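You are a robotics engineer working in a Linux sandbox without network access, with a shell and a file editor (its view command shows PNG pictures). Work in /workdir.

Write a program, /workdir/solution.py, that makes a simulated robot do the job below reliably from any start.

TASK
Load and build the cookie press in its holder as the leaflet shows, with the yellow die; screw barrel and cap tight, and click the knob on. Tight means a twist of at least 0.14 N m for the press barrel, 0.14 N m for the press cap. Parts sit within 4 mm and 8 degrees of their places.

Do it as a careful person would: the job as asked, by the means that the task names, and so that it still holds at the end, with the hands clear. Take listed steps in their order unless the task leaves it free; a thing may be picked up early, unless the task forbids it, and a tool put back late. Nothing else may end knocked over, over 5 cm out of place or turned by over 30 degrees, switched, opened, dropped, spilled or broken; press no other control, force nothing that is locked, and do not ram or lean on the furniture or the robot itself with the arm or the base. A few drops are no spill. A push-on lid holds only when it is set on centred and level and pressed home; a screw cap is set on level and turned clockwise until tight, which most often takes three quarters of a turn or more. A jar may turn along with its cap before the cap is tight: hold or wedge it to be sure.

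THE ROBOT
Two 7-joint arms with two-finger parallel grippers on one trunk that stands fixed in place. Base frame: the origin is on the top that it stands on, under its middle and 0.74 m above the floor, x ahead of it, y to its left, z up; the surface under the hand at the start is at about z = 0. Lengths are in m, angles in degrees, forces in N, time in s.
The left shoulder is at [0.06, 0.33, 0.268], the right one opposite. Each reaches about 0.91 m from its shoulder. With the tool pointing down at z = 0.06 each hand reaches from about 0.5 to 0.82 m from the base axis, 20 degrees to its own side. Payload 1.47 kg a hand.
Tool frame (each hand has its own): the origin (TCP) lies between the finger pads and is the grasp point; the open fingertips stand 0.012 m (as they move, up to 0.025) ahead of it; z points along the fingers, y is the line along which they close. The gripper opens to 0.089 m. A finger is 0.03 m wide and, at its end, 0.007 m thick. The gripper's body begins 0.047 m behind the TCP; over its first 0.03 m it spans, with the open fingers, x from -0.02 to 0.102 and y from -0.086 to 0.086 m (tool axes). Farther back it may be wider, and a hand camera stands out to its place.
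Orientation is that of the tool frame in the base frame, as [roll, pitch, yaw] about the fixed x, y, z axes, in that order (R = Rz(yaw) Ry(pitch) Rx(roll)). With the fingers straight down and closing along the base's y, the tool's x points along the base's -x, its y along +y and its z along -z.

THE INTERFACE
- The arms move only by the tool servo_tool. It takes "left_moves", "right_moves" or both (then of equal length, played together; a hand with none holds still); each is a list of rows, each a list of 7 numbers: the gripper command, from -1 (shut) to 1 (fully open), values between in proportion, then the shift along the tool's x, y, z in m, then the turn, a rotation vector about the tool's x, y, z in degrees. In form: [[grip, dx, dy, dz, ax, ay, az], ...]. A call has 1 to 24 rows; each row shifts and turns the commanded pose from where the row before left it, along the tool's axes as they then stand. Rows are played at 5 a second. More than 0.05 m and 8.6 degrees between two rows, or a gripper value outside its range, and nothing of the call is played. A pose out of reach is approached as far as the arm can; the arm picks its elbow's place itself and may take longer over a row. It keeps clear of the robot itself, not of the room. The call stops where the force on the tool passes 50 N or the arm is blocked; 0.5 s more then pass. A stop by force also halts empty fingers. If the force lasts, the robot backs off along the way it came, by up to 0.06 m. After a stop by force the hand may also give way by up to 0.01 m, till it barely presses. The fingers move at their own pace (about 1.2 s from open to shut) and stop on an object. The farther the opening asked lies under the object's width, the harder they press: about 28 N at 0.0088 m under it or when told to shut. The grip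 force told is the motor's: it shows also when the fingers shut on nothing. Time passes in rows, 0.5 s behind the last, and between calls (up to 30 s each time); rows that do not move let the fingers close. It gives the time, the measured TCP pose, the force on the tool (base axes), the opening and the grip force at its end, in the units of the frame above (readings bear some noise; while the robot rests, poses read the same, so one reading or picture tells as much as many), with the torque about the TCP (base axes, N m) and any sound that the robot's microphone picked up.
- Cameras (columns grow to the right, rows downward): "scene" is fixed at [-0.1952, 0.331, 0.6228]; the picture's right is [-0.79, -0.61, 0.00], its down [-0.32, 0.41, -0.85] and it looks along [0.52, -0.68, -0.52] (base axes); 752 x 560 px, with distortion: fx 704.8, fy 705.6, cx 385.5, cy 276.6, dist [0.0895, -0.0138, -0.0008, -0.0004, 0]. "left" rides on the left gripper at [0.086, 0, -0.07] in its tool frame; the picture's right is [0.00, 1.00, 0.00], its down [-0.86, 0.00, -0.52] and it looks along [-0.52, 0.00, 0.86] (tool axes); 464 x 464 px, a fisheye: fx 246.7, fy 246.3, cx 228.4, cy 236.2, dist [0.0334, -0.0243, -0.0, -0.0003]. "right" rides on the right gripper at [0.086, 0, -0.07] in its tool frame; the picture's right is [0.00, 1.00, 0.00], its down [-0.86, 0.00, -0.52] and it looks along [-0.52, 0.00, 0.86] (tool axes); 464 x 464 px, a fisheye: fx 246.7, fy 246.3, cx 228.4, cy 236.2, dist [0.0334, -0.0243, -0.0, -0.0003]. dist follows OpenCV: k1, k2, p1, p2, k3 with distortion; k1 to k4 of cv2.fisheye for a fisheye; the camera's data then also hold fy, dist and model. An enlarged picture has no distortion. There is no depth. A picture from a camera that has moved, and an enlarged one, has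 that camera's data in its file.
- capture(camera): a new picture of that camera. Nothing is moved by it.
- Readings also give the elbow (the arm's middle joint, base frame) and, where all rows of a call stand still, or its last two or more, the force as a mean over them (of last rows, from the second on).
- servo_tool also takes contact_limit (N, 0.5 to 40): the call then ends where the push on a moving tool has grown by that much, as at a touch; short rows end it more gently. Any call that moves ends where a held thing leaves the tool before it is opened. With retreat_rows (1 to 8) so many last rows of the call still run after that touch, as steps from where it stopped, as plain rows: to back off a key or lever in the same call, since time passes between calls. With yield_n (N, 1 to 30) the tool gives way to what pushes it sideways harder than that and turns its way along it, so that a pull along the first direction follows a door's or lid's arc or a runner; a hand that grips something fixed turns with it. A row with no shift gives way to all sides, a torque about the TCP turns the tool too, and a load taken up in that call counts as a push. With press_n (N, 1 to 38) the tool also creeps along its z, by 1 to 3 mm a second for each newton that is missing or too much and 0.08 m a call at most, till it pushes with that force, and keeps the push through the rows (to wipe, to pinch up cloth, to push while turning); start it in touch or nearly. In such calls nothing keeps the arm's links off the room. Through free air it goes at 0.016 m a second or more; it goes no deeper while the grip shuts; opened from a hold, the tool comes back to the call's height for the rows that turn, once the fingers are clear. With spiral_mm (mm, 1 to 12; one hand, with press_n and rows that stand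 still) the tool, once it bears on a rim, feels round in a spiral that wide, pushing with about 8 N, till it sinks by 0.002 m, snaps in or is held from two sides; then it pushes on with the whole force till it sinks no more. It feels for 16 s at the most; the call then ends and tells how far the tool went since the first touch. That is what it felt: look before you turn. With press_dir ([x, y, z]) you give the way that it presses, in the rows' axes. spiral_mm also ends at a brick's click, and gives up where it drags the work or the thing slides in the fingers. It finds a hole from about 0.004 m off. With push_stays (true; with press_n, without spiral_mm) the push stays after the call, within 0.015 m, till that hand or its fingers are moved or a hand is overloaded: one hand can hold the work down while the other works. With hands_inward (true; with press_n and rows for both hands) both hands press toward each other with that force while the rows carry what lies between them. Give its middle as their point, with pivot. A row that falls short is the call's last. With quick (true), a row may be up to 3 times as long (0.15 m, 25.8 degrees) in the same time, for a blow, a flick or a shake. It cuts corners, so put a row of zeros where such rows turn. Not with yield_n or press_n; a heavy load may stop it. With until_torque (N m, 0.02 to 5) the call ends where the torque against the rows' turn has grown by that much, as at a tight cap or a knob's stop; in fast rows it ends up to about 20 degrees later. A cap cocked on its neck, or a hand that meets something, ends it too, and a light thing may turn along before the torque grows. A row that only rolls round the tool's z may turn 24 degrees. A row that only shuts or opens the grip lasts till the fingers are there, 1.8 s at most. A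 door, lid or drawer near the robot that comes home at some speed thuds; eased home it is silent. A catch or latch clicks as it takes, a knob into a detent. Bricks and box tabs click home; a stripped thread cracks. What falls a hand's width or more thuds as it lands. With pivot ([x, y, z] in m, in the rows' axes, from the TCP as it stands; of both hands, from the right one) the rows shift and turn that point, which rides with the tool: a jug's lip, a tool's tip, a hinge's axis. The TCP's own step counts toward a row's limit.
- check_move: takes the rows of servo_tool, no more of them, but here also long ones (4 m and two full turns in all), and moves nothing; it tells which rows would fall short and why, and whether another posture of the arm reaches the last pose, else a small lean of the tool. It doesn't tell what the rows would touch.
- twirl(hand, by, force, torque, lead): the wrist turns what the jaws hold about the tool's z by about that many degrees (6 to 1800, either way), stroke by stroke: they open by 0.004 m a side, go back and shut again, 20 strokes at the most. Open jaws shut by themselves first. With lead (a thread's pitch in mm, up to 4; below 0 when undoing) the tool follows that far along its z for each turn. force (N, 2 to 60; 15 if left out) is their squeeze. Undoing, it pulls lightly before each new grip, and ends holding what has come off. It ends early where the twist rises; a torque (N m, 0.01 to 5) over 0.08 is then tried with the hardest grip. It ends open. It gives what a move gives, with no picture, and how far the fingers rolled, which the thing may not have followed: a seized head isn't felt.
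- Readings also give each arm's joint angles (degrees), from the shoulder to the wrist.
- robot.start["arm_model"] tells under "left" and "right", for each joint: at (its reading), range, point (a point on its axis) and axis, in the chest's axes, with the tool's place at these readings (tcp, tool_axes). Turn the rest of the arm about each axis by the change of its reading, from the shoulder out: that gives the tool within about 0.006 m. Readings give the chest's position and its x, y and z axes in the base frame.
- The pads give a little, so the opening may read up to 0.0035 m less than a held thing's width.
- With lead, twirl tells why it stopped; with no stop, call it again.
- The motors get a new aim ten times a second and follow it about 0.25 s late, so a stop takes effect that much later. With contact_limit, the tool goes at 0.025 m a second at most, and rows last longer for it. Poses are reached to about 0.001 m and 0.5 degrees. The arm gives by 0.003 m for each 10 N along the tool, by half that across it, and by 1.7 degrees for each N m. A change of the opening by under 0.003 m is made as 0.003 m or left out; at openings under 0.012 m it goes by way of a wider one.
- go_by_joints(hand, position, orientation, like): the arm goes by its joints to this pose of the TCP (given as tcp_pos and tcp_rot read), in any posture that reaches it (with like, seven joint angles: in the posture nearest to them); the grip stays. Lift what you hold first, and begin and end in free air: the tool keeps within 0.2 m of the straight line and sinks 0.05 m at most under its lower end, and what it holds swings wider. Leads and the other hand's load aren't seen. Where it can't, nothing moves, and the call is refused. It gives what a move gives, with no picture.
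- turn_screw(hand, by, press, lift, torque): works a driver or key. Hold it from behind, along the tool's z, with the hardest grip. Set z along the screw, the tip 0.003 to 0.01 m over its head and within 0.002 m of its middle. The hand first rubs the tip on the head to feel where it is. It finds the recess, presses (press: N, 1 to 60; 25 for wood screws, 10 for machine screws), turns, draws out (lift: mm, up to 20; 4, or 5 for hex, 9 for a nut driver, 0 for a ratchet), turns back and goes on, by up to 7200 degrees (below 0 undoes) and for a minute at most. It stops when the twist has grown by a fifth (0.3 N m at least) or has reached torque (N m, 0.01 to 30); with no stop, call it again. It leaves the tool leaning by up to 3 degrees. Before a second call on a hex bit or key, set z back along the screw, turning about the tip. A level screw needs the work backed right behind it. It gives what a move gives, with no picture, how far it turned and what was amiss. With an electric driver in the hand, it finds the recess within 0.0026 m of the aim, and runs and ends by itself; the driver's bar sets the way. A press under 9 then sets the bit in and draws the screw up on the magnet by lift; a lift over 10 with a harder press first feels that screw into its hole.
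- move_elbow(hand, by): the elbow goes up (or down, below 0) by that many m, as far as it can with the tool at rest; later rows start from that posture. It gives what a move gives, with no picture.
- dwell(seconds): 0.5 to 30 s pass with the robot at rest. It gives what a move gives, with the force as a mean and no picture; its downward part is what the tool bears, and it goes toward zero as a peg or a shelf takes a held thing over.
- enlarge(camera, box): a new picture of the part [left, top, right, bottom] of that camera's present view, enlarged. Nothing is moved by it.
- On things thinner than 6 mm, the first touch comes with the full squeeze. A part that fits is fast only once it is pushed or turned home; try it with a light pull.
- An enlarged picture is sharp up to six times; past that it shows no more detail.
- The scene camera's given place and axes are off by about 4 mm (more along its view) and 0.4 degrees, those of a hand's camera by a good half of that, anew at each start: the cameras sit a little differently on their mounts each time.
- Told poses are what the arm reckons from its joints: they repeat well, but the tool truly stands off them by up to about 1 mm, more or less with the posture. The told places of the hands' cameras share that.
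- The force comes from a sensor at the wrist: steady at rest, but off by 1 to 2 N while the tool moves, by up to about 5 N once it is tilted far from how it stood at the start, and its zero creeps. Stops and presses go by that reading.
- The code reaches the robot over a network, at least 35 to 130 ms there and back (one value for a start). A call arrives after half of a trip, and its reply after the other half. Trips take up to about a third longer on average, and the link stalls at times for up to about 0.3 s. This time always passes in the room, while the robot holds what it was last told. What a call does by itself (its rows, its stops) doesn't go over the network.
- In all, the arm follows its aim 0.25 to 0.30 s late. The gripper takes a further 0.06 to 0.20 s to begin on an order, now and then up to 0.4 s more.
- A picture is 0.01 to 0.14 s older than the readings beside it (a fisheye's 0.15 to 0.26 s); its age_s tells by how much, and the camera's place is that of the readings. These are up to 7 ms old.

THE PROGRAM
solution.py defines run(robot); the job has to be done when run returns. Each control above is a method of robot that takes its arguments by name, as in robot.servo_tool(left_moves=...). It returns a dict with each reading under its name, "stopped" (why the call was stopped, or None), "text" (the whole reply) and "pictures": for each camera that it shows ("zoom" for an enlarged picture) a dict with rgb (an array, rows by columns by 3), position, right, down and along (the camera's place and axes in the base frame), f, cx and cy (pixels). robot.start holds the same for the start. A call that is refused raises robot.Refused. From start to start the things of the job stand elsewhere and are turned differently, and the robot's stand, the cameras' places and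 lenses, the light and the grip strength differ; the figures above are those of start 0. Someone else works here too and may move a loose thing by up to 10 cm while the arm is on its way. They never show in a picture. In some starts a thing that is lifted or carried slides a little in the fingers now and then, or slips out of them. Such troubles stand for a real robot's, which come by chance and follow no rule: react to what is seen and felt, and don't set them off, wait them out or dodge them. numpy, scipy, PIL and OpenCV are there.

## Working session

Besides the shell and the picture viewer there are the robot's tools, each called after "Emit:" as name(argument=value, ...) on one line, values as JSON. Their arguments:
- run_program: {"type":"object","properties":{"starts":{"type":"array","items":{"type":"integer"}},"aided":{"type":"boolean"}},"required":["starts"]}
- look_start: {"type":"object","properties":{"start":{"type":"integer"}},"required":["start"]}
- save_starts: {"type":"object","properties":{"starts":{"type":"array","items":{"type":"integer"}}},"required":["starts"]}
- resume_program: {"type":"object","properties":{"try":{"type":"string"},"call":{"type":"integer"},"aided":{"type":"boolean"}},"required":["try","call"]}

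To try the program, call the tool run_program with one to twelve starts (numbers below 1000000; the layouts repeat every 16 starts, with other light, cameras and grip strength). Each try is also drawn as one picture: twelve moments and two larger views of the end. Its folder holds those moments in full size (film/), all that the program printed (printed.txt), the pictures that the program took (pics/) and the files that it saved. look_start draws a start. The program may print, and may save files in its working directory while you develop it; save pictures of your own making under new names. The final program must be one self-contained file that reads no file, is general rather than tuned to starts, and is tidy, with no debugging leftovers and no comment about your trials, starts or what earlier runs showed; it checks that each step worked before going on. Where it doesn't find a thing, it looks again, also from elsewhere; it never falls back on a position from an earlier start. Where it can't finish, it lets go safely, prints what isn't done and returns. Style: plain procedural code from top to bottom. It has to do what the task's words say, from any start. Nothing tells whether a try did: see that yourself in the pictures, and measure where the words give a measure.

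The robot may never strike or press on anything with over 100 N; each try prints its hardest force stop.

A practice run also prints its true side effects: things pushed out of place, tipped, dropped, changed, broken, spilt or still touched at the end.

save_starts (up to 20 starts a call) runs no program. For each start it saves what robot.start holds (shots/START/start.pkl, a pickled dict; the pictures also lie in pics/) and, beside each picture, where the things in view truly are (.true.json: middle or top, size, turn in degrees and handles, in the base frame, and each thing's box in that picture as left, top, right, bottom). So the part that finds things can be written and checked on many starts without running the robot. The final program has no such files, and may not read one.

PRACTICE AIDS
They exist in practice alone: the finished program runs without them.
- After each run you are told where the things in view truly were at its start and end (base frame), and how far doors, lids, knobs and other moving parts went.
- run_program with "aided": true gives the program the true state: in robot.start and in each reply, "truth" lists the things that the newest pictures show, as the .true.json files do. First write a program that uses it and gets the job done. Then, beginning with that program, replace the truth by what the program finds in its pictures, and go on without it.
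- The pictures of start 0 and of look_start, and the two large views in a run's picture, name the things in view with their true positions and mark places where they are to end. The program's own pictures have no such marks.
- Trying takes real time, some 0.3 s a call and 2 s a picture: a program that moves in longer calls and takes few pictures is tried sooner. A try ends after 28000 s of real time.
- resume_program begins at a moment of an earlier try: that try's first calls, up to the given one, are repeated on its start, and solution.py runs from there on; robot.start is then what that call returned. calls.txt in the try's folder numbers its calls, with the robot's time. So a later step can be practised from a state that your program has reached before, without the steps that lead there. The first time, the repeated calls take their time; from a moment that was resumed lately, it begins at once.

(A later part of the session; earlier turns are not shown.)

Emit:
run_program(starts=[2,3,5,7,8,10], aided=true)

```text
start 2: the program ran to its end; ended at 983 s after 681 calls; force stops 0; side effects: none; picture: runs/027_start2/film.png
truly, at the start (base frame, m): press ring middle [0.16, -0.442, 0.011], turned -18.0 degrees; press die middle [0.283, -0.394, 0.004], turned 157.0 degrees; cocoa dough middle [0.43, -0.28, 0.014], turned -14.0 degrees; vanilla dough middle [0.359, -0.458, 0.014], turned 14.0 degrees; press piston middle [0.142, -0.259, 0.035], turned 35.0 degrees; press barrel middle [0.417, -0.182, 0.022], turned 83.0 degrees; press cap middle [0.389, -0.56, 0.008], turned 155.0 degrees; press knob middle [0.419, -0.378, 0.012], turned 19.0 degrees; round mould cup middle [0.408, 0.045, 0.015], turned -90.0 degrees; leaflet middle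 [0.614, -0.295, 0.133], turned -90.0 degrees; hexagon mould cup middle [0.328, 0.045, 0.015], turned -106.0 degrees; press die middle [0.343, -0.09, 0.004], turned -90.0 degrees; square mould cup middle [0.248, 0.053, 0.015], turned -98.0 degrees; press die middle [0.258, -0.09, 0.004], turned -90.0 degrees; mould button middle [0.438, 0.13, 0.008], turned -90.0 degrees; mould button middle [0.243, 0.112, 0.008], turned -90.0 degrees
truly, at the end (base frame, m): press ring middle [0.328, -0.29, 0.023], turned -92.0 degrees; press die middle [0.328, -0.29, 0.02], turned -81.0 degrees; cocoa dough middle [0.327, -0.288, 0.038], turned 12.0 degrees; vanilla dough middle [0.327, -0.289, 0.066], turned 46.0 degrees; press piston middle [0.329, -0.29, 0.115], turned -43.0 degrees; press barrel middle [0.328, -0.29, 0.069], turned 57.0 degrees; press cap middle [0.328, -0.29, 0.111], turned 139.0 degrees; press knob middle [0.329, -0.29, 0.152], turned -86.0 degrees; square stamp middle [0.408, 0.427, 0.032], turned -81.0 degrees; round stamp middle [0.328, 0.435, 0.032], turned -90.0 degrees; leaflet middle [0.622, 0.24, 0.133], turned -90.0 degrees; hexagon stamp middle [0.248, 0.435, 0.032], turned -72.0 degrees; mould spring middle [0.243, 0.23, 0.01], turned -90.0 degrees; mould button middle [0.438, 0.13, 0.008], turned -90.0 degrees; mould button middle [0.243, 0.17, 0.008], turned -90.0 degrees; mould button middle [0.243, 0.112, 0.008], turned -90.0 degrees
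The ring has slipped out
Looking for the ring
The ring has slipped out
Looking for the ring
Looking for the ring
Looking for the ring
The barrel's thread doesn't take; turning it end for end
The press is built.

start 3: the program ran to its end; ended at 995 s after 647 calls; force stops 0; side effects: none; picture: runs/027_start3/film.png
truly, at the start (base frame, m): press ring middle [0.361, -0.457, 0.011], turned 60.0 degrees; press die middle [0.42, -0.227, 0.004], turned -25.0 degrees; cocoa dough middle [0.196, -0.367, 0.014], turned 43.0 degrees; vanilla dough middle [0.466, -0.484, 0.014], turned 154.0 degrees; press piston middle [0.274, -0.413, 0.035], turned 18.0 degrees; press barrel middle [0.439, -0.35, 0.022], turned -164.0 degrees; press cap middle [0.315, -0.176, 0.008], turned -61.0 degrees; press knob middle [0.134, -0.428, 0.012], turned -107.0 degrees; round mould cup middle [0.408, 0.045, 0.015], turned -90.0 degrees; press die middle [0.343, -0.09, 0.004], turned -90.0 degrees; hexagon mould cup middle [0.328, 0.045, 0.015], turned -106.0 degrees; leaflet middle [0.622, -0.29, 0.133], turned -90.0 degrees; press die middle [0.258, -0.09, 0.004], turned -90.0 degrees; mould button middle [0.438, 0.13, 0.008], turned -90.0 degrees; square mould cup middle [0.248, 0.053, 0.015], turned -98.0 degrees; mould button middle [0.243, 0.112, 0.008], turned -90.0 degrees
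truly, at the end (base frame, m): press ring middle [0.328, -0.29, 0.023], turned -32.0 degrees; press die middle [0.328, -0.29, 0.02], turned -11.0 degrees; cocoa dough middle [0.329, -0.289, 0.038], turned 64.0 degrees; vanilla dough middle [0.328, -0.288, 0.066], turned 168.0 degrees; press piston middle [0.329, -0.29, 0.115], turned 50.0 degrees; press barrel middle [0.328, -0.29, 0.069], turned -25.0 degrees; press cap middle [0.328, -0.29, 0.111], turned 43.0 degrees; press knob middle [0.329, -0.29, 0.152], turned -62.0 degrees; square stamp middle [0.408, 0.427, 0.032], turned -81.0 degrees; round stamp middle [0.328, 0.435, 0.032], turned -90.0 degrees; leaflet middle [0.622, 0.24, 0.133], turned -90.0 degrees; hexagon stamp middle [0.248, 0.435, 0.032], turned -72.0 degrees; mould spring middle [0.243, 0.23, 0.01], turned -90.0 degrees; mould button middle [0.438, 0.13, 0.008], turned -90.0 degrees; mould button middle [0.243, 0.17, 0.008], turned -90.0 degrees; mould button middle [0.243, 0.112, 0.008], turned -90.0 degrees
Missed the ring
Looking for the ring
The barrel's thread doesn't take; turning it end for end
The press is built.

start 5: the program ran to its end; ended at 1094 s after 731 calls; force stops 0; side effects: cp vanilla broken; picture: runs/027_start5/film.png
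truly, at the start (base frame, m): press ring middle [0.189, -0.07, 0.011], turned -123.0 degrees; press die middle [0.181, -0.31, 0.004], turned 64.0 degrees; cocoa dough middle [0.458, -0.259, 0.014], turned 133.0 degrees; vanilla dough middle [0.279, -0.399, 0.014], turned -164.0 degrees; press piston middle [0.453, -0.331, 0.035], turned -34.0 degrees; press barrel middle [0.301, -0.072, 0.022], turned 72.0 degrees; press cap middle [0.358, -0.43, 0.008], turned -169.0 degrees; press knob middle [0.441, -0.038, 0.012], turned -160.0 degrees; leaflet middle [0.603, -0.192, 0.133], turned -90.0 degrees; press die middle [0.343, 0.01, 0.004], turned -90.0 degrees; round mould cup middle [0.408, 0.145, 0.015], turned -90.0 degrees; press die middle [0.258, 0.01, 0.004], turned -90.0 degrees; hexagon mould cup middle [0.328, 0.145, 0.015], turned -106.0 degrees; mould button middle [0.438, 0.23, 0.008], turned -90.0 degrees; square mould cup middle [0.248, 0.153, 0.015], turned -98.0 degrees; mould button middle [0.243, 0.212, 0.008], turned -90.0 degrees
truly, at the end (base frame, m): press ring middle [0.328, -0.19, 0.023], turned 28.0 degrees; press die middle [0.328, -0.19, 0.02], turned 65.0 degrees; cocoa dough middle [0.328, -0.19, 0.038], turned 137.0 degrees; vanilla dough middle [0.33, -0.191, 0.066], turned -107.0 degrees; press piston middle [0.328, -0.189, 0.115], turned -19.0 degrees; press barrel middle [0.328, -0.19, 0.069], turned 79.0 degrees; press cap middle [0.328, -0.19, 0.111], turned -124.0 degrees; press knob middle [0.328, -0.189, 0.152], turned 159.0 degrees; leaflet middle [0.622, 0.34, 0.133], turned -90.0 degrees; mould button middle [0.438, 0.23, 0.008], turned -90.0 degrees; mould button middle [0.243, 0.27, 0.008], turned -90.0 degrees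; round mould cup middle [0.408, 0.145, 0.015], turned -90.0 degrees; hexagon mould cup middle [0.328, 0.145, 0.015], turned -106.0 degrees; mould button middle [0.243, 0.212, 0.008], turned -90.0 degrees; square stamp middle [0.408, 0.527, 0.032], turned -81.0 degrees; round stamp middle [0.328, 0.535, 0.032], turned -90.0 degrees
Missed the ring
Looking for the ring
The vanilla has slipped out
Looking for the vanilla
Missed the vanilla
Looking for the vanilla
The vanilla has slipped out
Looking for the vanilla
Looking for the vanilla
Looking for the vanilla
The press is built.

start 7: the program ran to its end; ended at 1568 s after 1025 calls; force stops 0; side effects: none; picture: runs/027_start7/film.png
truly, at the start (base frame, m): press ring middle [0.113, -0.016, 0.011], turned 45.0 degrees; press die middle [0.111, -0.196, 0.004], turned 34.0 degrees; cocoa dough middle [0.473, -0.043, 0.014], turned 165.0 degrees; vanilla dough middle [0.388, -0.301, 0.014], turned 178.0 degrees; press piston middle [0.362, -0.363, 0.035], turned -39.0 degrees; press barrel middle [0.246, -0.18, 0.022], turned 63.0 degrees; press cap middle [0.28, -0.353, 0.008], turned -155.0 degrees; press knob middle [0.208, -0.363, 0.012], turned -77.0 degrees; leaflet middle [0.621, -0.163, 0.133], turned -90.0 degrees; press die middle [0.343, 0.01, 0.004], turned -90.0 degrees; round mould cup middle [0.408, 0.145, 0.015], turned -90.0 degrees; hexagon mould cup middle [0.328, 0.145, 0.015], turned -106.0 degrees; mould button middle [0.438, 0.23, 0.008], turned -90.0 degrees; press die middle [0.258, 0.01, 0.004], turned -90.0 degrees; square mould cup middle [0.248, 0.153, 0.015], turned -98.0 degrees; leaflet middle [0.622, 0.34, 0.133], turned -90.0 degrees
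truly, at the end (base frame, m): press ring middle [0.329, -0.19, 0.023], turned 150.0 degrees; press die middle [0.329, -0.19, 0.02], turned -178.0 degrees; cocoa dough middle [0.473, -0.043, 0.014], turned 165.0 degrees; vanilla dough middle [0.388, -0.301, 0.014], turned 178.0 degrees; press piston middle [0.362, -0.363, 0.035], turned -39.0 degrees; press barrel middle [0.021, -0.072, 0.023], turned 104.0 degrees; press cap middle [0.213, -0.19, 0.008], turned -112.0 degrees; press knob middle [0.116, -0.26, 0.012], turned -96.0 degrees; leaflet middle [0.622, 0.34, 0.133], turned -90.0 degrees; mould button middle [0.438, 0.23, 0.008], turned -90.0 degrees; mould spring middle [0.243, 0.33, 0.01], turned -90.0 degrees; mould button middle [0.243, 0.27, 0.008], turned -90.0 degrees; round mould cup middle [0.408, 0.145, 0.015], turned -90.0 degrees; hexagon mould cup middle [0.328, 0.145, 0.015], turned -106.0 degrees; mould button middle [0.243, 0.212, 0.008], turned -90.0 degrees; square stamp middle [0.408, 0.527, 0.032], turned -81.0 degrees
The barrel has slipped out
Looking for the barrel
The barrel has slipped out
Looking for the barrel
The barrel has slipped out
Looking for the barrel
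The knob has slipped out
Not fitted: barrel, cocoa, vanilla, piston, cap, knob

start 8: the program ran to its end; ended at 1403 s after 877 calls; force stops 0; side effects: none; picture: runs/027_start8/film.png
truly, at the start (base frame, m): press ring middle [0.135, -0.089, 0.011], turned 139.0 degrees; press die middle [0.331, -0.189, 0.004], turned -52.0 degrees; cocoa dough middle [0.366, -0.119, 0.014], turned 126.0 degrees; vanilla dough middle [0.247, -0.048, 0.014], turned 165.0 degrees; press piston middle [0.212, -0.297, 0.035], turned -79.0 degrees; press barrel middle [0.34, 0.064, 0.022], turned 100.0 degrees; press cap middle [0.029, -0.125, 0.008], turned 84.0 degrees; press knob middle [0.285, -0.489, 0.012], turned 4.0 degrees; leaflet middle [0.524, -0.185, 0.133], turned -90.0 degrees; press die middle [0.243, 0.01, 0.004], turned -90.0 degrees; round mould cup middle [0.308, 0.145, 0.015], turned -90.0 degrees; hexagon mould cup middle [0.228, 0.145, 0.015], turned -106.0 degrees; press die middle [0.158, 0.01, 0.004], turned -90.0 degrees; mould button middle [0.338, 0.23, 0.008], turned -90.0 degrees
truly, at the end (base frame, m): press ring middle [0.228, -0.189, 0.023], turned 149.0 degrees; press die middle [0.228, -0.19, 0.02], turned -13.0 degrees; cocoa dough middle [0.226, -0.19, 0.038], turned 154.0 degrees; vanilla dough middle [0.227, -0.19, 0.066], turned -113.0 degrees; press piston middle [0.228, -0.189, 0.115], turned 176.0 degrees; press barrel middle [0.228, -0.189, 0.069], turned -132.0 degrees; press cap middle [0.228, -0.189, 0.111], turned 37.0 degrees; press knob middle [0.228, -0.189, 0.152], turned 38.0 degrees; leaflet middle [0.522, 0.34, 0.133], turned -90.0 degrees; mould button middle [0.338, 0.23, 0.008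], turned -90.0 degrees; round mould cup middle [0.308, 0.145, 0.015], turned -90.0 degrees; square stamp middle [0.308, 0.527, 0.032], turned -81.0 degrees; hexagon mould cup middle [0.228, 0.145, 0.015], turned -106.0 degrees; mould button middle [0.143, 0.27, 0.008], turned -90.0 degrees; round stamp middle [0.228, 0.535, 0.032], turned -90.0 degrees; mould button middle [0.143, 0.212, 0.008], turned -90.0 degrees
The barrel doesn't seat; taking it out again
The barrel has slipped out
Looking for the barrel
The barrel's thread doesn't take; turning it end for end
Missed the vanilla
Looking for the vanilla
The press is built.

start 10: the program ran to its end; ended at 834 s after 559 calls; force stops 0; side effects: none; picture: runs/027_start10/film.png
truly, at the start (base frame, m): press ring middle [0.145, -0.05, 0.011], turned -62.0 degrees; press die middle [0.063, -0.176, 0.004], turned -164.0 degrees; cocoa dough middle [0.081, 0.084, 0.014], turned 72.0 degrees; vanilla dough middle [0.367, -0.186, 0.014], turned -169.0 degrees; press piston middle [0.358, -0.273, 0.035], turned -68.0 degrees; press barrel middle [0.341, 0.042, 0.022], turned -24.0 degrees; press cap middle [0.31, -0.413, 0.008], turned -80.0 degrees; press knob middle [0.265, -0.231, 0.012], turned 99.0 degrees; leaflet middle [0.525, -0.162, 0.133], turned -90.0 degrees; press die middle [0.243, 0.06, 0.004], turned -90.0 degrees; round mould cup middle [0.308, 0.195, 0.015], turned -90.0 degrees; hexagon mould cup middle [0.228, 0.195, 0.015], turned -106.0 degrees; mould button middle [0.338, 0.28, 0.008], turned -90.0 degrees; press die middle [0.158, 0.06, 0.004], turned -90.0 degrees
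truly, at the end (base frame, m): press ring middle [0.228, -0.14, 0.023], turned -91.0 degrees; press die middle [0.228, -0.14, 0.02], turned 62.0 degrees; cocoa dough middle [0.229, -0.14, 0.038], turned -172.0 degrees; vanilla dough middle [0.228, -0.138, 0.066], turned 116.0 degrees; press piston middle [0.229, -0.14, 0.115], turned -145.0 degrees; press barrel middle [0.228, -0.14, 0.069], turned -22.0 degrees; press cap middle [0.228, -0.14, 0.111], turned -49.0 degrees; press knob middle [0.229, -0.14, 0.152], turned 84.0 degrees; leaflet middle [0.522, 0.39, 0.133], turned -90.0 degrees; mould button middle [0.338, 0.28, 0.008], turned -90.0 degrees; round mould cup middle [0.308, 0.195, 0.015], turned -90.0 degrees; hexagon mould cup middle [0.228, 0.195, 0.015], turned -106.0 degrees; mould button middle [0.143, 0.32, 0.008], turned -90.0 degrees; mould spring middle [0.143, 0.38, 0.01], turned -90.0 degrees; mould button middle [0.143, 0.262, 0.008], turned -90.0 degrees; square stamp middle [0.308, 0.577, 0.032], turned -81.0 degrees
The cocoa has slipped out
Looking for the cocoa
The piston has slipped out
Looking for the piston
The press is built.
```

```bash
cd /workdir && cat dev/show.sh; W=170 dev/show.sh 027_start7 100 1100 | grep -v "truth inspect\|inspect" | uniq -f1 | head -150
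```

```text
#!/bin/bash
# usage: dev/show.sh run [from to]
grep -v "inspect .* score\|  step \| station \|holder fit\|in place\|truth place\|torque grew" /workdir/runs/$1/log.txt | awk -v a=${2:-0} -v b=${3:-99999} '{n=substr($1,2)+0; if(n>=a && n<=b) print}' | sed 's/stopped in row \([0-9]*\) ([a-z]* hand): the *f*o*r*c*e*/STOP\1/' | cut -c1-${W:-140}
[101] felt ring 0.4 r [0.3283, -0.188, 0.0578] yaw 149.9 F [-0.2, -0.3, 0.8] Tz 0.0 w 0.0441 0.1 STOP20 
[105] ==== die 169.5
[105] pick die left lean -0 [ 57.  20.  30. 111. -12.  52. 123.]
[123] gripped l [0.1095, -0.1951, 0.0267] yaw 29.9 F [0.4, 0.1, 0.2] Tz 0.0 w 0.0403 28.3  
[127]    truth hold die error [ 0.4  0.2 -0.2] tilt 0 yaw -177.0 true slide [ 0.4 -0.2 -0.2]
[133] lowered die to 31.8 l [0.3278, -0.1899, 0.0586] yaw 179.9 F [0.6, 0.3, 0.1] Tz 0.01 w 0.0403 27.8 STOP17 
[138] felt die 0.4 l [0.3274, -0.1903, 0.0487] yaw 179.9 F [0.3, -0.2, 0.4] Tz 0.0 w 0.0 22.8 STOP20 
[142] ==== barrel 228.4
[142] pick barrel left lean -0 [ 70.  19.  -0. 108.   0.  54. -50.]
[156] gripped l [0.2461, -0.1789, 0.0352] yaw -116.7 F [0.2, 0.2, 0.0] Tz 0.0 w 0.0451 27.6  
[159]    truth hold barrel error [-0.3  1.1 -1.2] tilt 90 yaw -12.0 true slide [ 0.7 -0.8 -1.2]
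[161] set down -0.1 l [0.2106, -0.1902, 0.0356] yaw -120.0 F [0.2, -0.1, -0.2] Tz -0.01 w 0.0451 27.4 STOP15 
[163] pick barrel left lean -45 [  66.   11.   -2.  128.   75.   38. -118.]
[179] gripped l [0.2134, -0.1864, 0.0304] yaw -119.3 F [0.1, 0.4, 0.2] Tz -0.02 w 0.0451 27.8  
[180] STOPPED servo_tool STOP5held thing left the tool; the commanded pose is now the measured one
[181] PRINT The barrel has slipped out
[181] PRINT Looking for the barrel
[206] things cap 279 -353 1; vanilla 388 -300 1; piston 361 -362 1; cocoa 474 -41 1; knob 212 -363 1; barrel 225 -256 0;
[206] pick barrel right lean 30 [ 15. -24.  -0. 155.   7.  78.  11.]
[220] gripped r [0.2303, -0.2558, 0.0328] yaw -2.3 F [-0.3, -0.4, 0.5] Tz -0.05 w 0.0451 26.7  
[221] STOPPED servo_tool STOP4held thing left the tool; the commanded pose is now the measured one
[222] PRINT The barrel has slipped out
[222] PRINT Looking for the barrel
[246] things cap 279 -353 1; vanilla 388 -300 1; piston 361 -362 1; cocoa 474 -41 1; knob 212 -363 1; barrel 234 -216 0;
[246] pick barrel left lean -45 [  57.   46.   -0.   72.   36.   91. -132.]
[261] gripped l [0.2379, -0.2192, 0.0296] yaw 172.0 F [0.7, 0.1, -0.2] Tz 0.01 w 0.0451 26.8  
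[264] HEARD thud
[264] STOPPED go_by_joints stopped (left hand): the held thing left the tool; the commanded pose is now the measured one
[265] PRINT The barrel has slipped out
[265] PRINT Looking for the barrel
[290] things cap 279 -353 1; vanilla 388 -300 1; piston 361 -362 1; cocoa 474 -41 1; knob 212 -363 1; barrel 29 -68 0;
[290] pick knob right lean 15 [-31. -52.  19. 169.  14.  77. -11.]
[305] gripped r [0.2087, -0.3613, 0.0307] yaw -15.2 F [-0.2, -0.4, 0.0] Tz -0.03 w 0.0319 28.4  
[309]    truth hold knob error [ 0.  -0.6  0.7] tilt 0 yaw -18.0 true slide [ 0.5 -0.4  0.5]
[311] set down 1.2 r [0.2095, -0.1904, 0.0312] yaw 40.3 F [-0.2, -0.6, 0.2] Tz -0.02 w 0.0315 27.4 STOP14 
[313] pick knob right lean 15 [ 22. -37.  21. 162.  12.  69.  -9.]
[327] gripped r [0.2092, -0.1885, 0.03] yaw 40.1 F [-0.4, -0.7, 0.5] Tz -0.01 w 0.0315 27.9  
[330]    truth hold knob error [0.3 0.8 0.2] tilt 1 yaw -14.0 true slide [-0.7  0.5  0.4]
[332] set down -0.0 r [0.2101, -0.1901, 0.03] yaw 40.0 F [-0.3, -0.9, 0.8] Tz -0.02 w 0.0315 27.6 STOP15 
[334] pick knob right lean 15 [ 22. -37.  21. 162.  12.  69.  -9.]
[345] gripped r [0.2091, -0.1884, 0.0294] yaw 40.0 F [-0.2, -0.8, 0.1] Tz -0.02 w 0.0315 27.5  
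[348]    truth hold knob error [ 0.7  0.5 -0. ] tilt 0 yaw -14.0 true slide [-0.9 -0.   0.2]
[350] set down -0.4 r [0.2097, -0.19, 0.0296] yaw 40.1 F [-0.5, -0.8, 0.5] Tz -0.03 w 0.0315 27.7 STOP15 
[352] pick knob right lean 15 [ 22. -37.  21. 162.  12.  69.  -9.]
[366] gripped r [0.2086, -0.1889, 0.0293] yaw 39.9 F [-0.3, -0.9, 0.5] Tz -0.03 w 0.0315 27.7  
[369]    truth hold knob error [ 0.2  0.3 -0.1] tilt 0 yaw -14.0 true slide [-0.4  0.1 -0. ]
[371] set down -0.8 r [0.2104, -0.1899, 0.0292] yaw 39.9 F [-0.4, -1.1, 0.4] Tz -0.01 w 0.0315 28.5 STOP15 
[373] ==== barrel 587.5
[373] pick knob right lean 15 [ 22. -37.  21. 162.  12.  69.  -9.]
[387] gripped r [0.2097, -0.1885, 0.0307] yaw 39.8 F [-0.5, -1.1, 0.2] Tz -0.04 w 0.0315 27.5  
[390]    truth hold knob error [1.  0.9 0.6] tilt 1 yaw -14.0 true slide [-1.1  0.   0.9]
[392] set down 0.6 r [0.2104, -0.1899, 0.0306] yaw 39.8 F [-0.6, -1.0, 0.4] Tz -0.02 w 0.0315 27.9 STOP14 
[394] pick knob right lean 15 [ 22. -37.  21. 162.  12.  69.  -9.]
[405] gripped r [0.2098, -0.1887, 0.0302] yaw 40.2 F [-0.8, -1.0, 0.1] Tz -0.02 w 0.0315 27.8  
[408]    truth hold knob error [ 0.5  0.1 -0. ] tilt 0 yaw -14.0 true slide [-0.4 -0.3  0.1]
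[410] set down 0.3 r [0.21, -0.1896, 0.0303] yaw 39.8 F [-0.5, -1.2, 0.4] Tz -0.03 w 0.0315 27.8 STOP15 
[412] pick knob right lean 15 [ 22. -37.  21. 162.  12.  69.  -9.]
[426] gripped r [0.2095, -0.1882, 0.0303] yaw 40.0 F [-0.4, -0.9, 0.9] Tz -0.04 w 0.0315 27.5  
[429]    truth hold knob error [1.7 1.2 0.5] tilt 0 yaw -14.0 true slide [-1.9 -0.2  1. ]
[431] set down 0.2 r [0.2101, -0.1893, 0.0302] yaw 40.1 F [-0.1, -0.9, 0.7] Tz -0.03 w 0.0315 27.9 STOP15 
[433] pick knob right lean 15 [ 22. -37.  21. 162.  12.  69.  -9.]
[446] gripped r [0.2098, -0.1893, 0.0297] yaw 40.2 F [-0.3, -0.6, 0.6] Tz -0.04 w 0.0315 27.8  
[449]    truth hold knob error [ 1.1  0.2 -0.4] tilt 0 yaw -14.0 true slide [-1.1 -0.6 -0.2]
[451] set down -0.4 r [0.2104, -0.1904, 0.0296] yaw 39.8 F [-0.4, -0.7, 1.0] Tz -0.02 w 0.0315 28.6 STOP15 
[453] pick knob right lean 15 [ 22. -37.  21. 162.  12.  69.  -9.]
[467] gripped r [0.2099, -0.1897, 0.0296] yaw 39.8 F [-0.4, -0.7, 0.5] Tz -0.03 w 0.0315 28.1  
[470]    truth hold knob error [ 0.6  0.7 -0. ] tilt 1 yaw -14.0 true slide [-0.9  0.2  0.2]
[472] set down -0.2 r [0.2107, -0.1903, 0.0298] yaw 39.9 F [-0.6, -0.8, 0.9] Tz -0.03 w 0.0315 27.7 STOP16 
[474] pick knob right lean 15 [ 22. -37.  21. 162.  12.  69.  -9.]
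[488] gripped r [0.2096, -0.1905, 0.0303] yaw 40.0 F [-0.6, -0.6, 0.8] Tz -0.03 w 0.0315 28.0  
[491]    truth hold knob error [0.1 0.3 0.4] tilt 0 yaw -14.0 true slide [-0.2  0.1  0.4]
[493] set down 0.5 r [0.2092, -0.19, 0.0305] yaw 39.9 F [-0.3, -0.5, 1.0] Tz -0.03 w 0.0315 28.1 STOP15 
[495] pick knob right lean 15 [ 22. -37.  21. 162.  12.  69.  -9.]
[509] gripped r [0.2092, -0.1886, 0.0303] yaw 39.9 F [-0.3, -0.7, 0.7] Tz -0.04 w 0.0315 27.9  
[510] HEARD thud
[511] STOPPED go_by_joints stopped (right hand): the held thing left the tool; the commanded pose is now the measured one
[512] PRINT The knob has slipped out
[512] pick cap right lean 15 [-13. -34.  -0. 163.   9.  65.  28.]
[527] gripped r [0.2761, -0.3483, 0.0273] yaw -44.8 F [-0.3, -0.4, 0.8] Tz -0.05 w 0.054 27.6  
[530]    truth hold cap error [-0.2 -0.4  0. ] tilt 0 yaw -111.0 true slide [ 0.2 -0.4 -0. ]
[532] set down -0.0 r [0.2055, -0.1893, 0.0275] yaw 0.0 F [-0.6, -0.6, 1.0] Tz -0.04 w 0.054 27.2 STOP15 
[534] ==== barrel 829.4
[534] pick cap right lean 15 [ 15. -41.  20. 165.  22.  70.  19.]
[546] gripped r [0.2058, -0.1877, 0.0271] yaw 0.1 F [-0.4, -0.6, 0.6] Tz -0.04 w 0.054 27.2  
[549]    truth hold cap error [-0.3 -0.  -0.3] tilt 0 yaw -111.0 true slide [ 0.2 -0.  -0.4]
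[551] set down -0.3 r [0.2046, -0.1898, 0.0272] yaw 0.1 F [-0.3, -0.8, 0.6] Tz -0.06 w 0.054 27.5 STOP15 
[553] pick cap right lean 15 [ 15. -41.  20. 165.  22.  70.  19.]
[567] gripped r [0.2042, -0.188, 0.027] yaw -0.1 F [-0.3, -0.5, 0.7] Tz -0.04 w 0.054 26.9  
[570]    truth hold cap error [-0.4 -0.4 -0.5] tilt 1 yaw -111.0 true slide [ 0.3 -0.4 -0.6]
[572] set down -0.6 r [0.2054, -0.1901, 0.0269] yaw -0.1 F [-0.8, -0.7, 1.1] Tz -0.05 w 0.054 27.5 STOP15 
[574] pick cap right lean 15 [ 15. -41.  20. 165.  22.  70.  19.]
[588] gripped r [0.2054, -0.189, 0.0273] yaw -0.3 F [-0.5, -0.5, 0.7] Tz -0.04 w 0.054 27.5  
[591]    truth hold cap error [-0.8  0.4  0.1] tilt 0 yaw -112.0 true slide [ 0.8  0.4 -0.1]
[593] set down -0.4 r [0.2053, -0.1896, 0.0271] yaw 0.3 F [-0.3, -0.2, 0.4] Tz -0.04 w 0.054 27.5 STOP15 
[595] pick cap right lean 15 [ 15. -41.  20. 165.  22.  70.  19.]
[609] gripped r [0.2055, -0.1888, 0.0272] yaw 0.3 F [-0.3, -0.6, 0.5] Tz -0.05 w 0.054 26.7  
[612]    truth hold cap error [-0.5  0.4 -0.2] tilt 0 yaw -111.0 true slide [ 0.4  0.4 -0.4]
[614] set down -0.1 r [0.2052, -0.1897, 0.0274] yaw -0.1 F [0.1, -0.1, 0.4] Tz -0.03 w 0.054 27.2 STOP15 
[616] pick cap right lean 15 [ 15. -41.  20. 165.  22.  70.  19.]
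[630] gripped r [0.205, -0.1882, 0.0278] yaw 0.0 F [-0.1, -0.3, 0.2] Tz -0.03 w 0.054 27.0  
[633]    truth hold cap error [-0.5  0.4 -0.3] tilt 0 yaw -112.0 true slide [ 0.4  0.4 -0.4]
[635] set down 0.3 r [0.2049, -0.1902, 0.0278] yaw -0.1 F [-0.5, -0.4, 1.0] Tz -0.02 w 0.054 27.5 STOP15 
[637] pick cap right lean 15 [ 15. -41.  20. 165.  22.  70.  19.]
[649] gripped r [0.2062, -0.1883, 0.0276] yaw -0.1 F [-0.9, -1.0, 3.7] Tz -0.04 w 0.054 27.4  
[652]    truth hold cap error [-0.2  0.3  0.1] tilt 0 yaw -112.0 true slide [0.2 0.3 0. ]
[654] set down 0.1 r [0.2058, -0.1896, 0.0276] yaw -0.1 F [-0.4, 0.0, 0.6] Tz -0.02 w 0.054 27.4 STOP15 
[656] pick cap right lean 15 [ 15. -41.  20. 165.  22.  70.  19.]
[670] gripped r [0.2051, -0.1884, 0.0273] yaw 0.2 F [-0.2, -0.3, 0.8] Tz -0.03 w 0.0536 27.2  
[673]    truth hold cap error [-0.5 -0.5 -0.2] tilt 0 yaw -112.0 true slide [ 0.4 -0.5 -0.3]
[675] set down -0.2 r [0.2046, -0.1901, 0.0273] yaw 0.1 F [-0.2, -0.2, 0.7] Tz -0.04 w 0.0536 27.5 STOP15 
[677] pick cap right lean 15 [ 15. -41.  20. 165.  22.  70.  19.]
[691] gripped r [0.2046, -0.1888, 0.0271] yaw 0.0 F [-0.3, -0.2, 0.6] Tz -0.03 w 0.054 27.4  
[694]    truth hold cap error [-0.3 -0.2 -0.7] tilt 1 yaw -112.0 true slide [ 0.1 -0.2 -0.8]
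[696] set down -0.1 r [0.205, -0.1895, 0.0274] yaw 0.1 F [-0.1, -0.1, 1.0] Tz -0.02 w 0.054 27.4 STOP15 
[698] ==== barrel 1073.6
[698] pick cap right lean 15 [ 15. -41.  20. 165.  22.  70.  19.]
[712] gripped r [0.2053, -0.1893, 0.0281] yaw -0.2 F [-0.1, -0.1, 0.7] Tz -0.02 w 0.054 27.5  
[715]    truth hold cap error [0.1 0.3 0.6] tilt 0 yaw -112.0 true slide [0.  0.3 0.6]
[717] set down 0.6 r [0.2052, -0.1894, 0.0281] yaw 0.1 F [-0.3, -0.3, 1.0] Tz -0.03 w 0.054 27.9 STOP15 
[719] pick cap right lean 15 [ 15. -41.  20. 165.  22.  70.  19.]
[733] gripped r [0.2043, -0.1877, 0.0275] yaw 0.1 F [0.1, -0.3, 0.4] Tz -0.03 w 0.054 27.2  
[736]    truth hold cap error [-0.9 -0.4 -0.4] tilt 0 yaw -112.0 true slide [ 0.8 -0.4 -0.6]
[738] set down -0.1 r [0.2041, -0.1901, 0.0274] yaw -0.1 F [-0.2, -0.4, 0.7] Tz -0.04 w 0.054 26.9 STOP16 
[740] pick cap right lean 15 [ 15. -41.  20. 165.  22.  70.  19.]
[750] gripped r [0.2047, -0.1894, 0.0276] yaw -0.1 F [-0.1, -0.6, 0.9] Tz -0.04 w 0.054 27.0  
[753]    truth hold cap error [-0.5  0.4  0.1] tilt 0 yaw -112.0 true slide [ 0.5  0.4 -0. ]
[755] set down 0.3 r [0.2044, -0.1899, 0.0278] yaw 0.0 F [-0.4, -0.3, 1.7] Tz -0.03 w 0.054 26.7 STOP14 
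[757] pick cap right lean 15 [ 15. -41.  20. 165.  22.  70.  19.]
[771] gripped r [0.2038, -0.1887, 0.0269] yaw 0.1 F [-0.2, -0.7, 0.9] Tz -0.05 w 0.054 27.4  
[774]    truth hold cap error [-0.  -0.3  0.1] tilt 0 yaw -112.0 true slide [ 0.  -0.3  0.1]
[776] set down -0.3 r [0.2048, -0.1903, 0.0272] yaw 0.0 F [-0.1, -0.7, 1.1] Tz -0.04 w 0.054 27.4 STOP15 
[778] pick cap right lean 15 [ 15. -41.  20. 165.  22.  70.  19.]
[792] gripped r [0.2038, -0.1887, 0.0271] yaw -0.2 F [0.2, -0.5, 0.4] Tz -0.04 w 0.0536 27.4  
[795]    truth hold cap error [-1.8  0.2 -0.8] tilt 0 yaw -112.0 true slide [ 1.6  0.2 -1.3]
[797] set down -0.3 r [0.2048, -0.1898, 0.0272] yaw 0.1 F [0.0, -0.7, 0.5] Tz -0.05 w 0.0536 27.2 STOP15 
[799] pick cap right lean 15 [ 15. -41.  20. 165.  22.  70.  19.]
[812] gripped r [0.2049, -0.1885, 0.0279] yaw 0.0 F [0.1, -0.9, 0.6] Tz -0.06 w 0.054 27.2  
[815]    truth hold cap error [-1.7 -0.3 -0.2] tilt 0 yaw -112.0 true slide [ 1.6 -0.3 -0.7]
[817] set down 0.5 r [0.2054, -0.1903, 0.028] yaw 0.0 F [0.1, -0.9, 1.1] Tz -0.06 w 0.054 27.0 STOP15 
[819] pick cap right lean 15 [ 15. -41.  20. 165.  22.  70.  19.]
[833] gripped r [0.2061, -0.1896, 0.0275] yaw -0.4 F [0.2, -0.9, 0.8] Tz -0.06 w 0.054 28.0  
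[836]    truth hold cap error [-0.7  0.2 -0.3] tilt 0 yaw -112.0 true slide [ 0.6  0.2 -0.5]
[838] set down 0.1 r [0.2047, -0.1906, 0.0276] yaw 0.0 F [-0.1, -0.7, 0.6] Tz -0.06 w 0.054 27.3 STOP15 
[840] pick cap right lean 15 [ 15. -41.  20. 165.  22.  70.  19.]
[854] gripped r [0.2048, -0.1894, 0.0274] yaw 0.1 F [0.0, -1.0, 1.0] Tz -0.06 w 0.054 27.1  
[857]    truth hold cap error [0.1 0.  0.1] tilt 0 yaw -112.0 true slide [-0.1  0.   0.1]
[859] set down -0.0 r [0.2054, -0.1911, 0.0275] yaw 0.0 F [0.0, -0.7, 0.4] Tz -0.06 w 0.054 27.3 STOP15 
[861] ==== barrel 1318.7
[861] pick cap right lean 15 [ 15. -41.  20. 165.  22.  70.  19.]
[872] gripped r [0.2054, -0.1902, 0.0275] yaw 0.1 F [0.0, -1.0, 0.7] Tz -0.06 w 0.0536 26.4  
```

```bash
cd /workdir && W=190 dev/show.sh 027_start5 200 560 | uniq -f1 | head -70; ls runs/027_start5 | tr '\n' ' '
```

```text
[201] ==== barrel 298.9
[201] pick barrel left lean -38 [  53.   -1.   -2.  141.   65.   33. -109.]
[205]    truth inspect barrel error [ 0.  -0.6  0.2] tilt 90 yaw 72.0 
[216] gripped l [0.3036, -0.066, 0.0313] yaw -108.0 F [0.2, -0.2, 0.0] Tz 0.0 w 0.0451 26.4  
[218] REFUSED left [  49.   -0.    0.  140.   63.   36. -110.] [ 62.   9.  -1. 130.  82.  43.  55.]
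[221]    truth hold barrel error [-1.3 -0.1 -0. ] tilt 0 yaw 60.0 true slide [ 0.5  1.1 -0.6]
[223] set down -0.2 l [0.2152, -0.1824, 0.0511] yaw 60.2 F [0.4, -0.2, -0.1] Tz 0.02 w 0.0451 26.7 STOP16 
[225] pick barrel left lean -0 [ 49.  18.  28. 104. -10.  60.  50.]
[230]    truth inspect barrel error [-0.5 -0.2  0. ] tilt 0 yaw 60.0 
[241] gripped l [0.2106, -0.1906, 0.0781] yaw -30.0 F [0.4, 0.1, -0.2] Tz 0.0 w 0.0443 27.2  
[244]    truth hold barrel error [-0.8 -0.2 -0.2] tilt 0 yaw 90.0 true slide [ 0.8 -0.2 -0.2]
[250] lowered barrel to 30.3 l [0.3281, -0.1896, 0.1086] yaw -0.2 F [0.1, -0.4, -0.1] Tz 0.0 w 0.0443 26.9 STOP17 
[257] stroke 28.8 l [0.3277, -0.1903, 0.1071] yaw 179.8 F [-0.4, 1.0, 4.8] Tz 0.02 w 0.0443 27.3  
[262] stroke 25.0 l [0.3275, -0.19, 0.1033] yaw 179.7 F [-1.0, 0.4, 4.1] Tz 0.03 w 0.0443 26.9  
[270] stroke 20.9 l [0.3277, -0.1903, 0.0992] yaw -180.0 F [-0.6, 1.3, 3.5] Tz 0.02 w 0.0443 27.2  
[278] stroke 17.9 l [0.3272, -0.1904, 0.0962] yaw -175.9 F [0.1, 0.2, 0.1] Tz -0.02 w 0.0443 26.9 STOP18torqu 
[292] felt barrel 0.1 l [0.3284, -0.1903, 0.1372] yaw 166.2 F [0.3, 0.3, 0.1] Tz 0.01 w 0.0376 0.0 STOP19 
[293] ==== cocoa 444.5
[293] pick cocoa right lean -0 [ 10.  -6.  -0. 138.   0.  48. -35.]
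[301]    truth inspect cocoa error [-0.  -0.3  0. ] tilt 0 yaw 133.0 
[309] gripped r [0.4578, -0.26, 0.0417] yaw 44.9 F [-1.0, -0.8, 0.8] Tz 0.01 w 0.0309 2.6  
[312]    truth hold cocoa error [-0.8  0.1  0.2] tilt 0 yaw 134.0 true slide [0.4 0.6 0.2]
[318] lowered cocoa to 97.1 r [0.3283, -0.1904, 0.1385] yaw 44.9 F [-0.6, -0.4, 0.4] Tz 0.01 w 0.0309 3.0  
[323] ==== vanilla 486.5
[323] pick vanilla right lean -0 [-17. -47.  -0. 169.  -0.  59. -62.]
[326]    truth inspect vanilla error [0.3 0.2 0. ] tilt 0 yaw -164.0 
[337] gripped r [0.2796, -0.3985, 0.0423] yaw 45.2 F [-1.6, 0.0, 3.7] Tz 0.0 w 0.0313 3.0  
[338] PRINT The vanilla has slipped out
[338] ==== vanilla 505.9
[338] PRINT Looking for the vanilla
[339] HEARD thud
[362] things cap 358 -429 1; piston 452 -330 1; knob 442 -40 1; vanilla 279 -399 1;
[362] pick vanilla right lean -0 [-18. -47.  -0. 169.  -0.  59.  -3.]
[370]    truth inspect vanilla error [-0.5 -0.   0. ] tilt 0 yaw -168.0 
[381] gripped r [0.2777, -0.3984, 0.0417] yaw -14.7 F [-0.5, -0.7, 1.2] Tz 0.0 w 0.0273 18.7  
[382] missed r [0.2777, -0.3984, 0.0418] yaw -14.7 F [-0.4, -0.5, 0.1] Tz 0.0 w 0.0496 0.0  
[382] PRINT Missed the vanilla
[383] ==== vanilla 569.4
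[383] PRINT Looking for the vanilla
[408] things cap 358 -429 1; piston 452 -330 1; knob 442 -40 1; vanilla 279 -398 1;
[408] pick vanilla right lean -0 [-17. -47.  -0. 169.  -0.  59.  -2.]
[416]    truth inspect vanilla error [-0.6 -0.5  0. ] tilt 0 yaw -168.0 
[427] gripped r [0.279, -0.3992, 0.0423] yaw -14.8 F [-0.6, -0.8, 1.2] Tz 0.0 w 0.0304 1.7  
[431]    truth hold vanilla error [0.5 0.3 0.9] tilt 0 yaw -109.0 true slide [-0.5 -0.1  0.9]
[437] lowered vanilla to 98.5 r [0.3278, -0.1913, 0.1399] yaw 44.7 F [-0.7, -0.4, 0.3] Tz 0.0 w 0.0304 0.7  
[437] PRINT The vanilla has slipped out
[437] ==== vanilla 648.2
[437] PRINT Looking for the vanilla
[461] things cap 358 -429 1; piston 452 -330 1; knob 442 -40 1;
[461] PRINT Looking for the vanilla
[486] things cap 358 -429 1; piston 452 -330 1; knob 442 -40 1;
[486] PRINT Looking for the vanilla
[512] things cap 358 -429 1; piston 452 -330 1; knob 442 -40 1;
[523] ==== piston 779.4
[523] pick piston right lean -0 [ -0. -11.  -0. 137.   0.  54. -60.]
[526]    truth inspect piston error [-1.2  0.2  0. ] tilt 0 yaw -34.0 
[537] gripped r [0.452, -0.3314, 0.0749] yaw 59.8 F [-0.2, -0.2, 0.9] Tz 0.0 w 0.0101 27.5  
[540]    truth hold piston error [-0.7 -0.7 -0.3] tilt 0 yaw -20.0 true slide [ 0.8  0.5 -0.3]
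[547] lowered piston to 79.1 r [0.3284, -0.1897, 0.154] yaw 74.7 F [-0.6, -1.0, 1.6] Tz 0.0 w 0.0101 28.0 STOP8 
[552] ==== cap 819.2
[552] pick cap right lean -0 [-18. -22.  -0. 156.   0.  46. -63.]
[555]    truth inspect cap error [-0.1  0.6  0. ] tilt 0 yaw -169.0 
calls.txt d055_inspect_ring.jpg d055_inspect_ring.pkl d096_inspect_ring.jpg d096_inspect_ring.pkl d110_hold_ring.jpg d110_hold_ring.pkl d118_inspect_ring.jpg d118_inspect_ring.pkl d133_hold_ring.jpg d133_hold_ring.pkl d144_place_ring.jpg d144_place_ring.pkl d148_inspect_die.jpg d148_inspect_die.pkl d163_hold_die.jpg d163_hold_die.pkl d171_inspect_die.jpg d171_inspect_die.pkl d186_hold_die.jpg d186_hold_die.pkl d201_place_die.jpg d201_place_die.pkl d205_inspect_barrel.jpg d205_inspect_barrel.pkl d221_hold_barrel.jpg d221_hold_barrel.pkl d230_inspect_barrel.jpg d230_inspect_barrel.pkl d244_hold_barrel.jpg d244_hold_barrel.pkl d301_inspect_cocoa.jpg d301_inspect_cocoa.pkl d312_hold_cocoa.jpg d312_hold_cocoa.pkl d323_place_cocoa.jpg d323_place_cocoa.pkl d326_inspect_vanilla.jpg d326_inspect_vanilla.pkl d370_inspect_vanilla.jpg d370_inspect_vanilla.pkl d416_inspect_vanilla.jpg d416_inspect_vanilla.pkl d431_hold_vanilla.jpg d431_hold_vanilla.pkl d523_place_vanilla.jpg d523_place_vanilla.pkl d526_inspect_piston.jpg d526_inspect_piston.pkl d540_hold_piston.jpg d540_hold_piston.pkl d552_place_piston.jpg d552_place_piston.pkl d555_inspect_cap.jpg d555_inspect_cap.pkl d570_hold_cap.jpg d570_hold_cap.pkl d623_place_cap.jpg d623_place_cap.pkl d661_snap_cap.jpg d661_snap_cap.pkl d670_snap_cap.jpg d670_snap_cap.pkl d674_inspect_knob.jpg d674_inspect_knob.pkl d727_place_knob.jpg d727_place_knob.pkl film film.png log.txt pics printed.txt s051_ring.pkl s068_ring.pkl s144_die.pkl s201_barrel.pkl s293_cocoa.pkl s323_vanilla.pkl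 s338_vanilla.pkl s383_vanilla.pkl s437_vanilla.pkl s523_piston.pkl s552_cap.pkl s623_knob.pkl s635_knob.pkl solution.py 
```

```bash
cd /workdir && W=190 dev/show.sh 027_start2 0 250 | uniq -f1 | head -50; echo; W=190 dev/show.sh 027_start10 200 420 | uniq -f1 | head -50
```

```text
[50] things cap 387 -560 1; vanilla 358 -458 1; die 282 -394 1; piston 141 -259 1; barrel 417 -183 0; ring 159 -442 1; cocoa 429 -280 1; knob 419 -378 1;
[50] ==== ring 75.2
[50] pick ring right lean 15 [ -4. -79. -51. 169. -37.  93.  60.]
[54]    truth inspect ring error [-1.   0.6 -0.3] tilt 0 yaw -18.0 
[65] gripped r [0.1583, -0.4353, 0.028] yaw -77.5 F [-0.1, -0.3, 0.3] Tz -0.03 w 0.0539 24.4  
[69]    truth hold ring error [ 16.5 -13.6  82.9] tilt 67 yaw 37.0 true slide [ 0.7  0.1 85.6]
[70] STOPPED servo_tool STOP1held thing left the tool; the commanded pose is now the measured one
[72] set down 14.6 r [0.2151, -0.2062, 0.0417] yaw -39.9 F [0.0, -0.2, 0.6] Tz -0.02 w 0.0 20.3 STOP21 
[72] PRINT The ring has slipped out
[74] PRINT Looking for the ring
[98] things cap 387 -560 1; vanilla 358 -458 1; die 282 -394 1; piston 141 -259 1; barrel 417 -183 0; cocoa 429 -280 1; knob 419 -378 1; ring 182 -168 1;
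[98] pick ring left lean -0 [ 48.  16.  30. 115. -10.  52. 119.]
[101]    truth inspect ring error [ 0.1 -0.1 -0.3] tilt 0 yaw 31.0 
[112] gripped l [0.1806, -0.1661, 0.0333] yaw 31.1 F [0.0, 0.1, 0.3] Tz 0.0 w 0.0539 24.6  
[116]    truth hold ring error [-0.1  1.   0.2] tilt 0 yaw -90.0 true slide [ 1.  -0.1  0.2]
[117] STOPPED servo_tool STOP3held thing left the tool; the commanded pose is now the measured one
[117] PRINT The ring has slipped out
[117] ==== ring 172.1
[117] PRINT Looking for the ring
[141] things cap 387 -560 1; vanilla 358 -458 1; die 282 -394 1; piston 141 -259 1; barrel 417 -183 0; cocoa 429 -280 1; knob 419 -378 1;
[141] PRINT Looking for the ring
[165] things cap 387 -560 1; vanilla 358 -458 1; die 282 -394 1; piston 141 -259 1; barrel 417 -183 0; cocoa 429 -280 1; knob 419 -378 1;
[165] PRINT Looking for the ring
[189] things cap 387 -560 1; vanilla 358 -458 1; die 282 -394 1; piston 141 -259 1; barrel 417 -183 0; cocoa 429 -280 1; knob 419 -378 1;
[195] felt ring 0.5 r [0.3281, -0.2906, 0.0579] yaw -90.0 F [-0.3, -0.3, 0.4] Tz 0.01 w 0.0441 0.0 STOP19 
[199] ==== die 284.0
[199] pick die right lean -0 [-16. -45.   0. 170.   0.  55. 104.]
[203]    truth inspect die error [-0.9  0.2  0. ] tilt 0 yaw 157.0 
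[214] gripped r [0.282, -0.3939, 0.0267] yaw -120.0 F [-0.3, -0.3, -0.1] Tz 0.0 w 0.0409 24.0  
[217]    truth hold die error [ 0.5  0.3 -0.7] tilt 0 yaw -83.0 true slide [-0.5  0.3 -0.7]
[223] lowered die to 31.8 r [0.3268, -0.29, 0.0586] yaw -0.1 F [-0.4, -0.2, 0.4] Tz 0.0 w 0.0409 25.0 STOP16 
[228] felt die 0.2 r [0.3275, -0.2899, 0.0485] yaw -0.1 F [-0.3, -0.5, 0.4] Tz 0.0 w 0.0 13.1 STOP19 
[232] ==== barrel 328.5
[232] pick barrel right lean -45 [   2.   -5.   -2.  147.   58.   56. -131.]
[236]    truth inspect barrel error [-0.9 -0.7  0.2] tilt 90 yaw 83.0 
[247] gripped r [0.4156, -0.1902, 0.0293] yaw 82.0 F [0.7, -0.7, -0.2] Tz 0.04 w 0.0452 24.2  

[200] stroke 18.8 l [0.2282, -0.1402, 0.0971] yaw 179.7 F [-0.5, -0.8, 2.9] Tz 0.03 w 0.0452 26.7  
[204] stroke 16.9 l [0.2285, -0.1402, 0.0952] yaw -29.2 F [0.3, -0.3, 0.6] Tz -0.18 w 0.0445 26.4 STOP5torque 
[213] felt barrel -0.2 l [0.2283, -0.1394, 0.1369] yaw -37.1 F [0.0, 0.6, 0.9] Tz 0.0 w 0.0376 0.0 STOP19 
[214] ==== cocoa 332.3
[214] pick cocoa left lean -0 [  85.  -42.   -0.  166.    0.   56. -170.]
[219]    truth inspect cocoa error [ 0.2 -0.2  0. ] tilt 0 yaw 72.0 
[230] gripped l [0.0814, 0.0837, 0.0422] yaw 104.9 F [0.3, -0.1, 1.4] Tz -0.01 w 0.0308 3.2  
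[234] HEARD thud
[234] STOPPED go_by_joints stopped (left hand): the held thing left the tool; the commanded pose is now the measured one
[234] PRINT The cocoa has slipped out
[234] ==== cocoa 363.1
[234] PRINT Looking for the cocoa
[260] things cap 311 -413 1; vanilla 369 -185 1; piston 360 -273 1; knob 269 -232 1; cocoa 228 -58 1;
[260] pick cocoa right lean -0 [ 36. -25.  23. 154.  12.  50. -41.]
[264]    truth inspect cocoa error [0.9 1.1 0. ] tilt 0 yaw -85.0 
[275] gripped r [0.2285, -0.0571, 0.0418] yaw 90.0 F [0.0, -0.3, 0.4] Tz 0.01 w 0.0311 2.2  
[279]    truth hold cocoa error [ 0.7  0.7 -0. ] tilt 0 yaw -176.0 true slide [-0.7  0.7 -0. ]
[285] lowered cocoa to 96.7 r [0.2291, -0.1401, 0.1381] yaw -0.1 F [-0.1, -0.5, -0.2] Tz 0.01 w 0.0311 2.4  
[290] ==== vanilla 438.5
[290] pick vanilla right lean -0 [  1. -20.  24. 150.  11.  49. -73.]
[294]    truth inspect vanilla error [1.8 0.6 0. ] tilt 0 yaw -169.0 
[301] gripped r [0.3687, -0.1853, 0.0416] yaw 90.1 F [-0.3, -0.5, 0.5] Tz 0.01 w 0.0311 3.2  
[305]    truth hold vanilla error [0.1 0.7 0.3] tilt 0 yaw 116.0 true slide [-0.3  0.7  0.3]
[311] lowered vanilla to 98.4 r [0.2291, -0.1398, 0.1398] yaw 15.1 F [0.0, -0.6, -0.2] Tz 0.0 w 0.0311 2.5  
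[316] ==== piston 472.9
[316] pick piston right lean -0 [-11. -32.  21. 153.  13.  58. -75.]
[320]    truth inspect piston error [ 1.6 -0.1  0. ] tilt 0 yaw -68.0 
[331] gripped r [0.36, -0.2733, 0.0754] yaw 74.6 F [0.2, -0.6, 0.1] Tz 0.01 w 0.0101 27.9  
[333] HEARD thud
[333] STOPPED go_by_joints stopped (right hand): the held thing left the tool; the commanded pose is now the measured one
[333] PRINT The piston has slipped out
[333] ==== piston 493.9
[333] PRINT Looking for the piston
[359] things cap 311 -413 1; knob 269 -232 1; piston 348 -269 1;
[359] pick piston left lean -0 [ 64.  43.   0.  63.   0.  74. 154.]
[363]    truth inspect piston error [0.1 0.  0. ] tilt 0 yaw -70.0 
[371] gripped l [0.345, -0.2704, 0.074] yaw 90.0 F [0.4, 0.2, 0.6] Tz -0.01 w 0.0101 27.7  
[375]    truth hold piston error [-0.1 -0.5 -0.8] tilt 0 yaw -145.0 true slide [ 0.2 -0.5 -0.8]
[382] lowered piston to 77.9 l [0.2278, -0.1392, 0.1528] yaw 15.0 F [0.3, 0.0, 0.2] Tz -0.01 w 0.0101 28.2 STOP8  
[387] ==== cap 568.2
[387] pick cap right lean -0 [ -54.  -42.   38.  163.   30.   56. -102.]
[399]    truth inspect cap error [1.4 0.  0. ] tilt 0 yaw -80.0 
[406] gripped r [0.3113, -0.4131, 0.0241] yaw 60.2 F [0.2, -0.3, 0.2] Tz 0.01 w 0.0544 28.0  
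[410]    truth hold cap error [0.4 0.1 0.2] tilt 0 yaw -51.0 true slide [-0.1 -0.4  0.2]
[417] lowered cap to 109.2 r [0.2285, -0.1397, 0.1332] yaw 90.0 F [-0.2, 0.0, 0.4] Tz 0.01 w 0.0544 27.3 STOP10 
```

```bash
cd /workdir && sed -n '330,340p;368,384p;424,438p' runs/027_start5/calls.txt | cut -c1-330
```

```text
330 494.0 s servo_tool
331 498.9 s servo_tool
332 499.7 s servo_tool
333 500.5 s servo_tool
334 501.3 s servo_tool
335 502.2 s servo_tool
336 503.6 s servo_tool
337 505.9 s servo_tool
338 507.6 s servo_tool
339 509.9 s go_by_joints
340 509.9 s capture
368 551.9 s servo_tool
369 552.0 s enlarge
370 553.7 s servo_tool
371 554.6 s servo_tool
372 555.4 s servo_tool
373 556.2 s servo_tool
374 557.0 s servo_tool
375 561.9 s servo_tool
376 562.7 s servo_tool
377 563.5 s servo_tool
378 564.3 s servo_tool
379 565.1 s servo_tool
380 566.6 s servo_tool
381 567.8 s servo_tool
382 569.4 s servo_tool
383 570.9 s servo_tool
384 574.3 s go_by_joints
424 631.4 s servo_tool
425 632.2 s servo_tool
426 633.4 s servo_tool
427 635.0 s servo_tool
428 636.3 s go_by_joints
429 638.3 s go_by_joints
430 638.4 s enlarge
431 640.0 s servo_tool
432 640.9 s servo_tool
433 641.7 s servo_tool
434 642.5 s servo_tool
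435 643.3 s servo_tool
436 648.2 s servo_tool
437 650.0 s servo_tool
438 653.1 s go_by_joints
```

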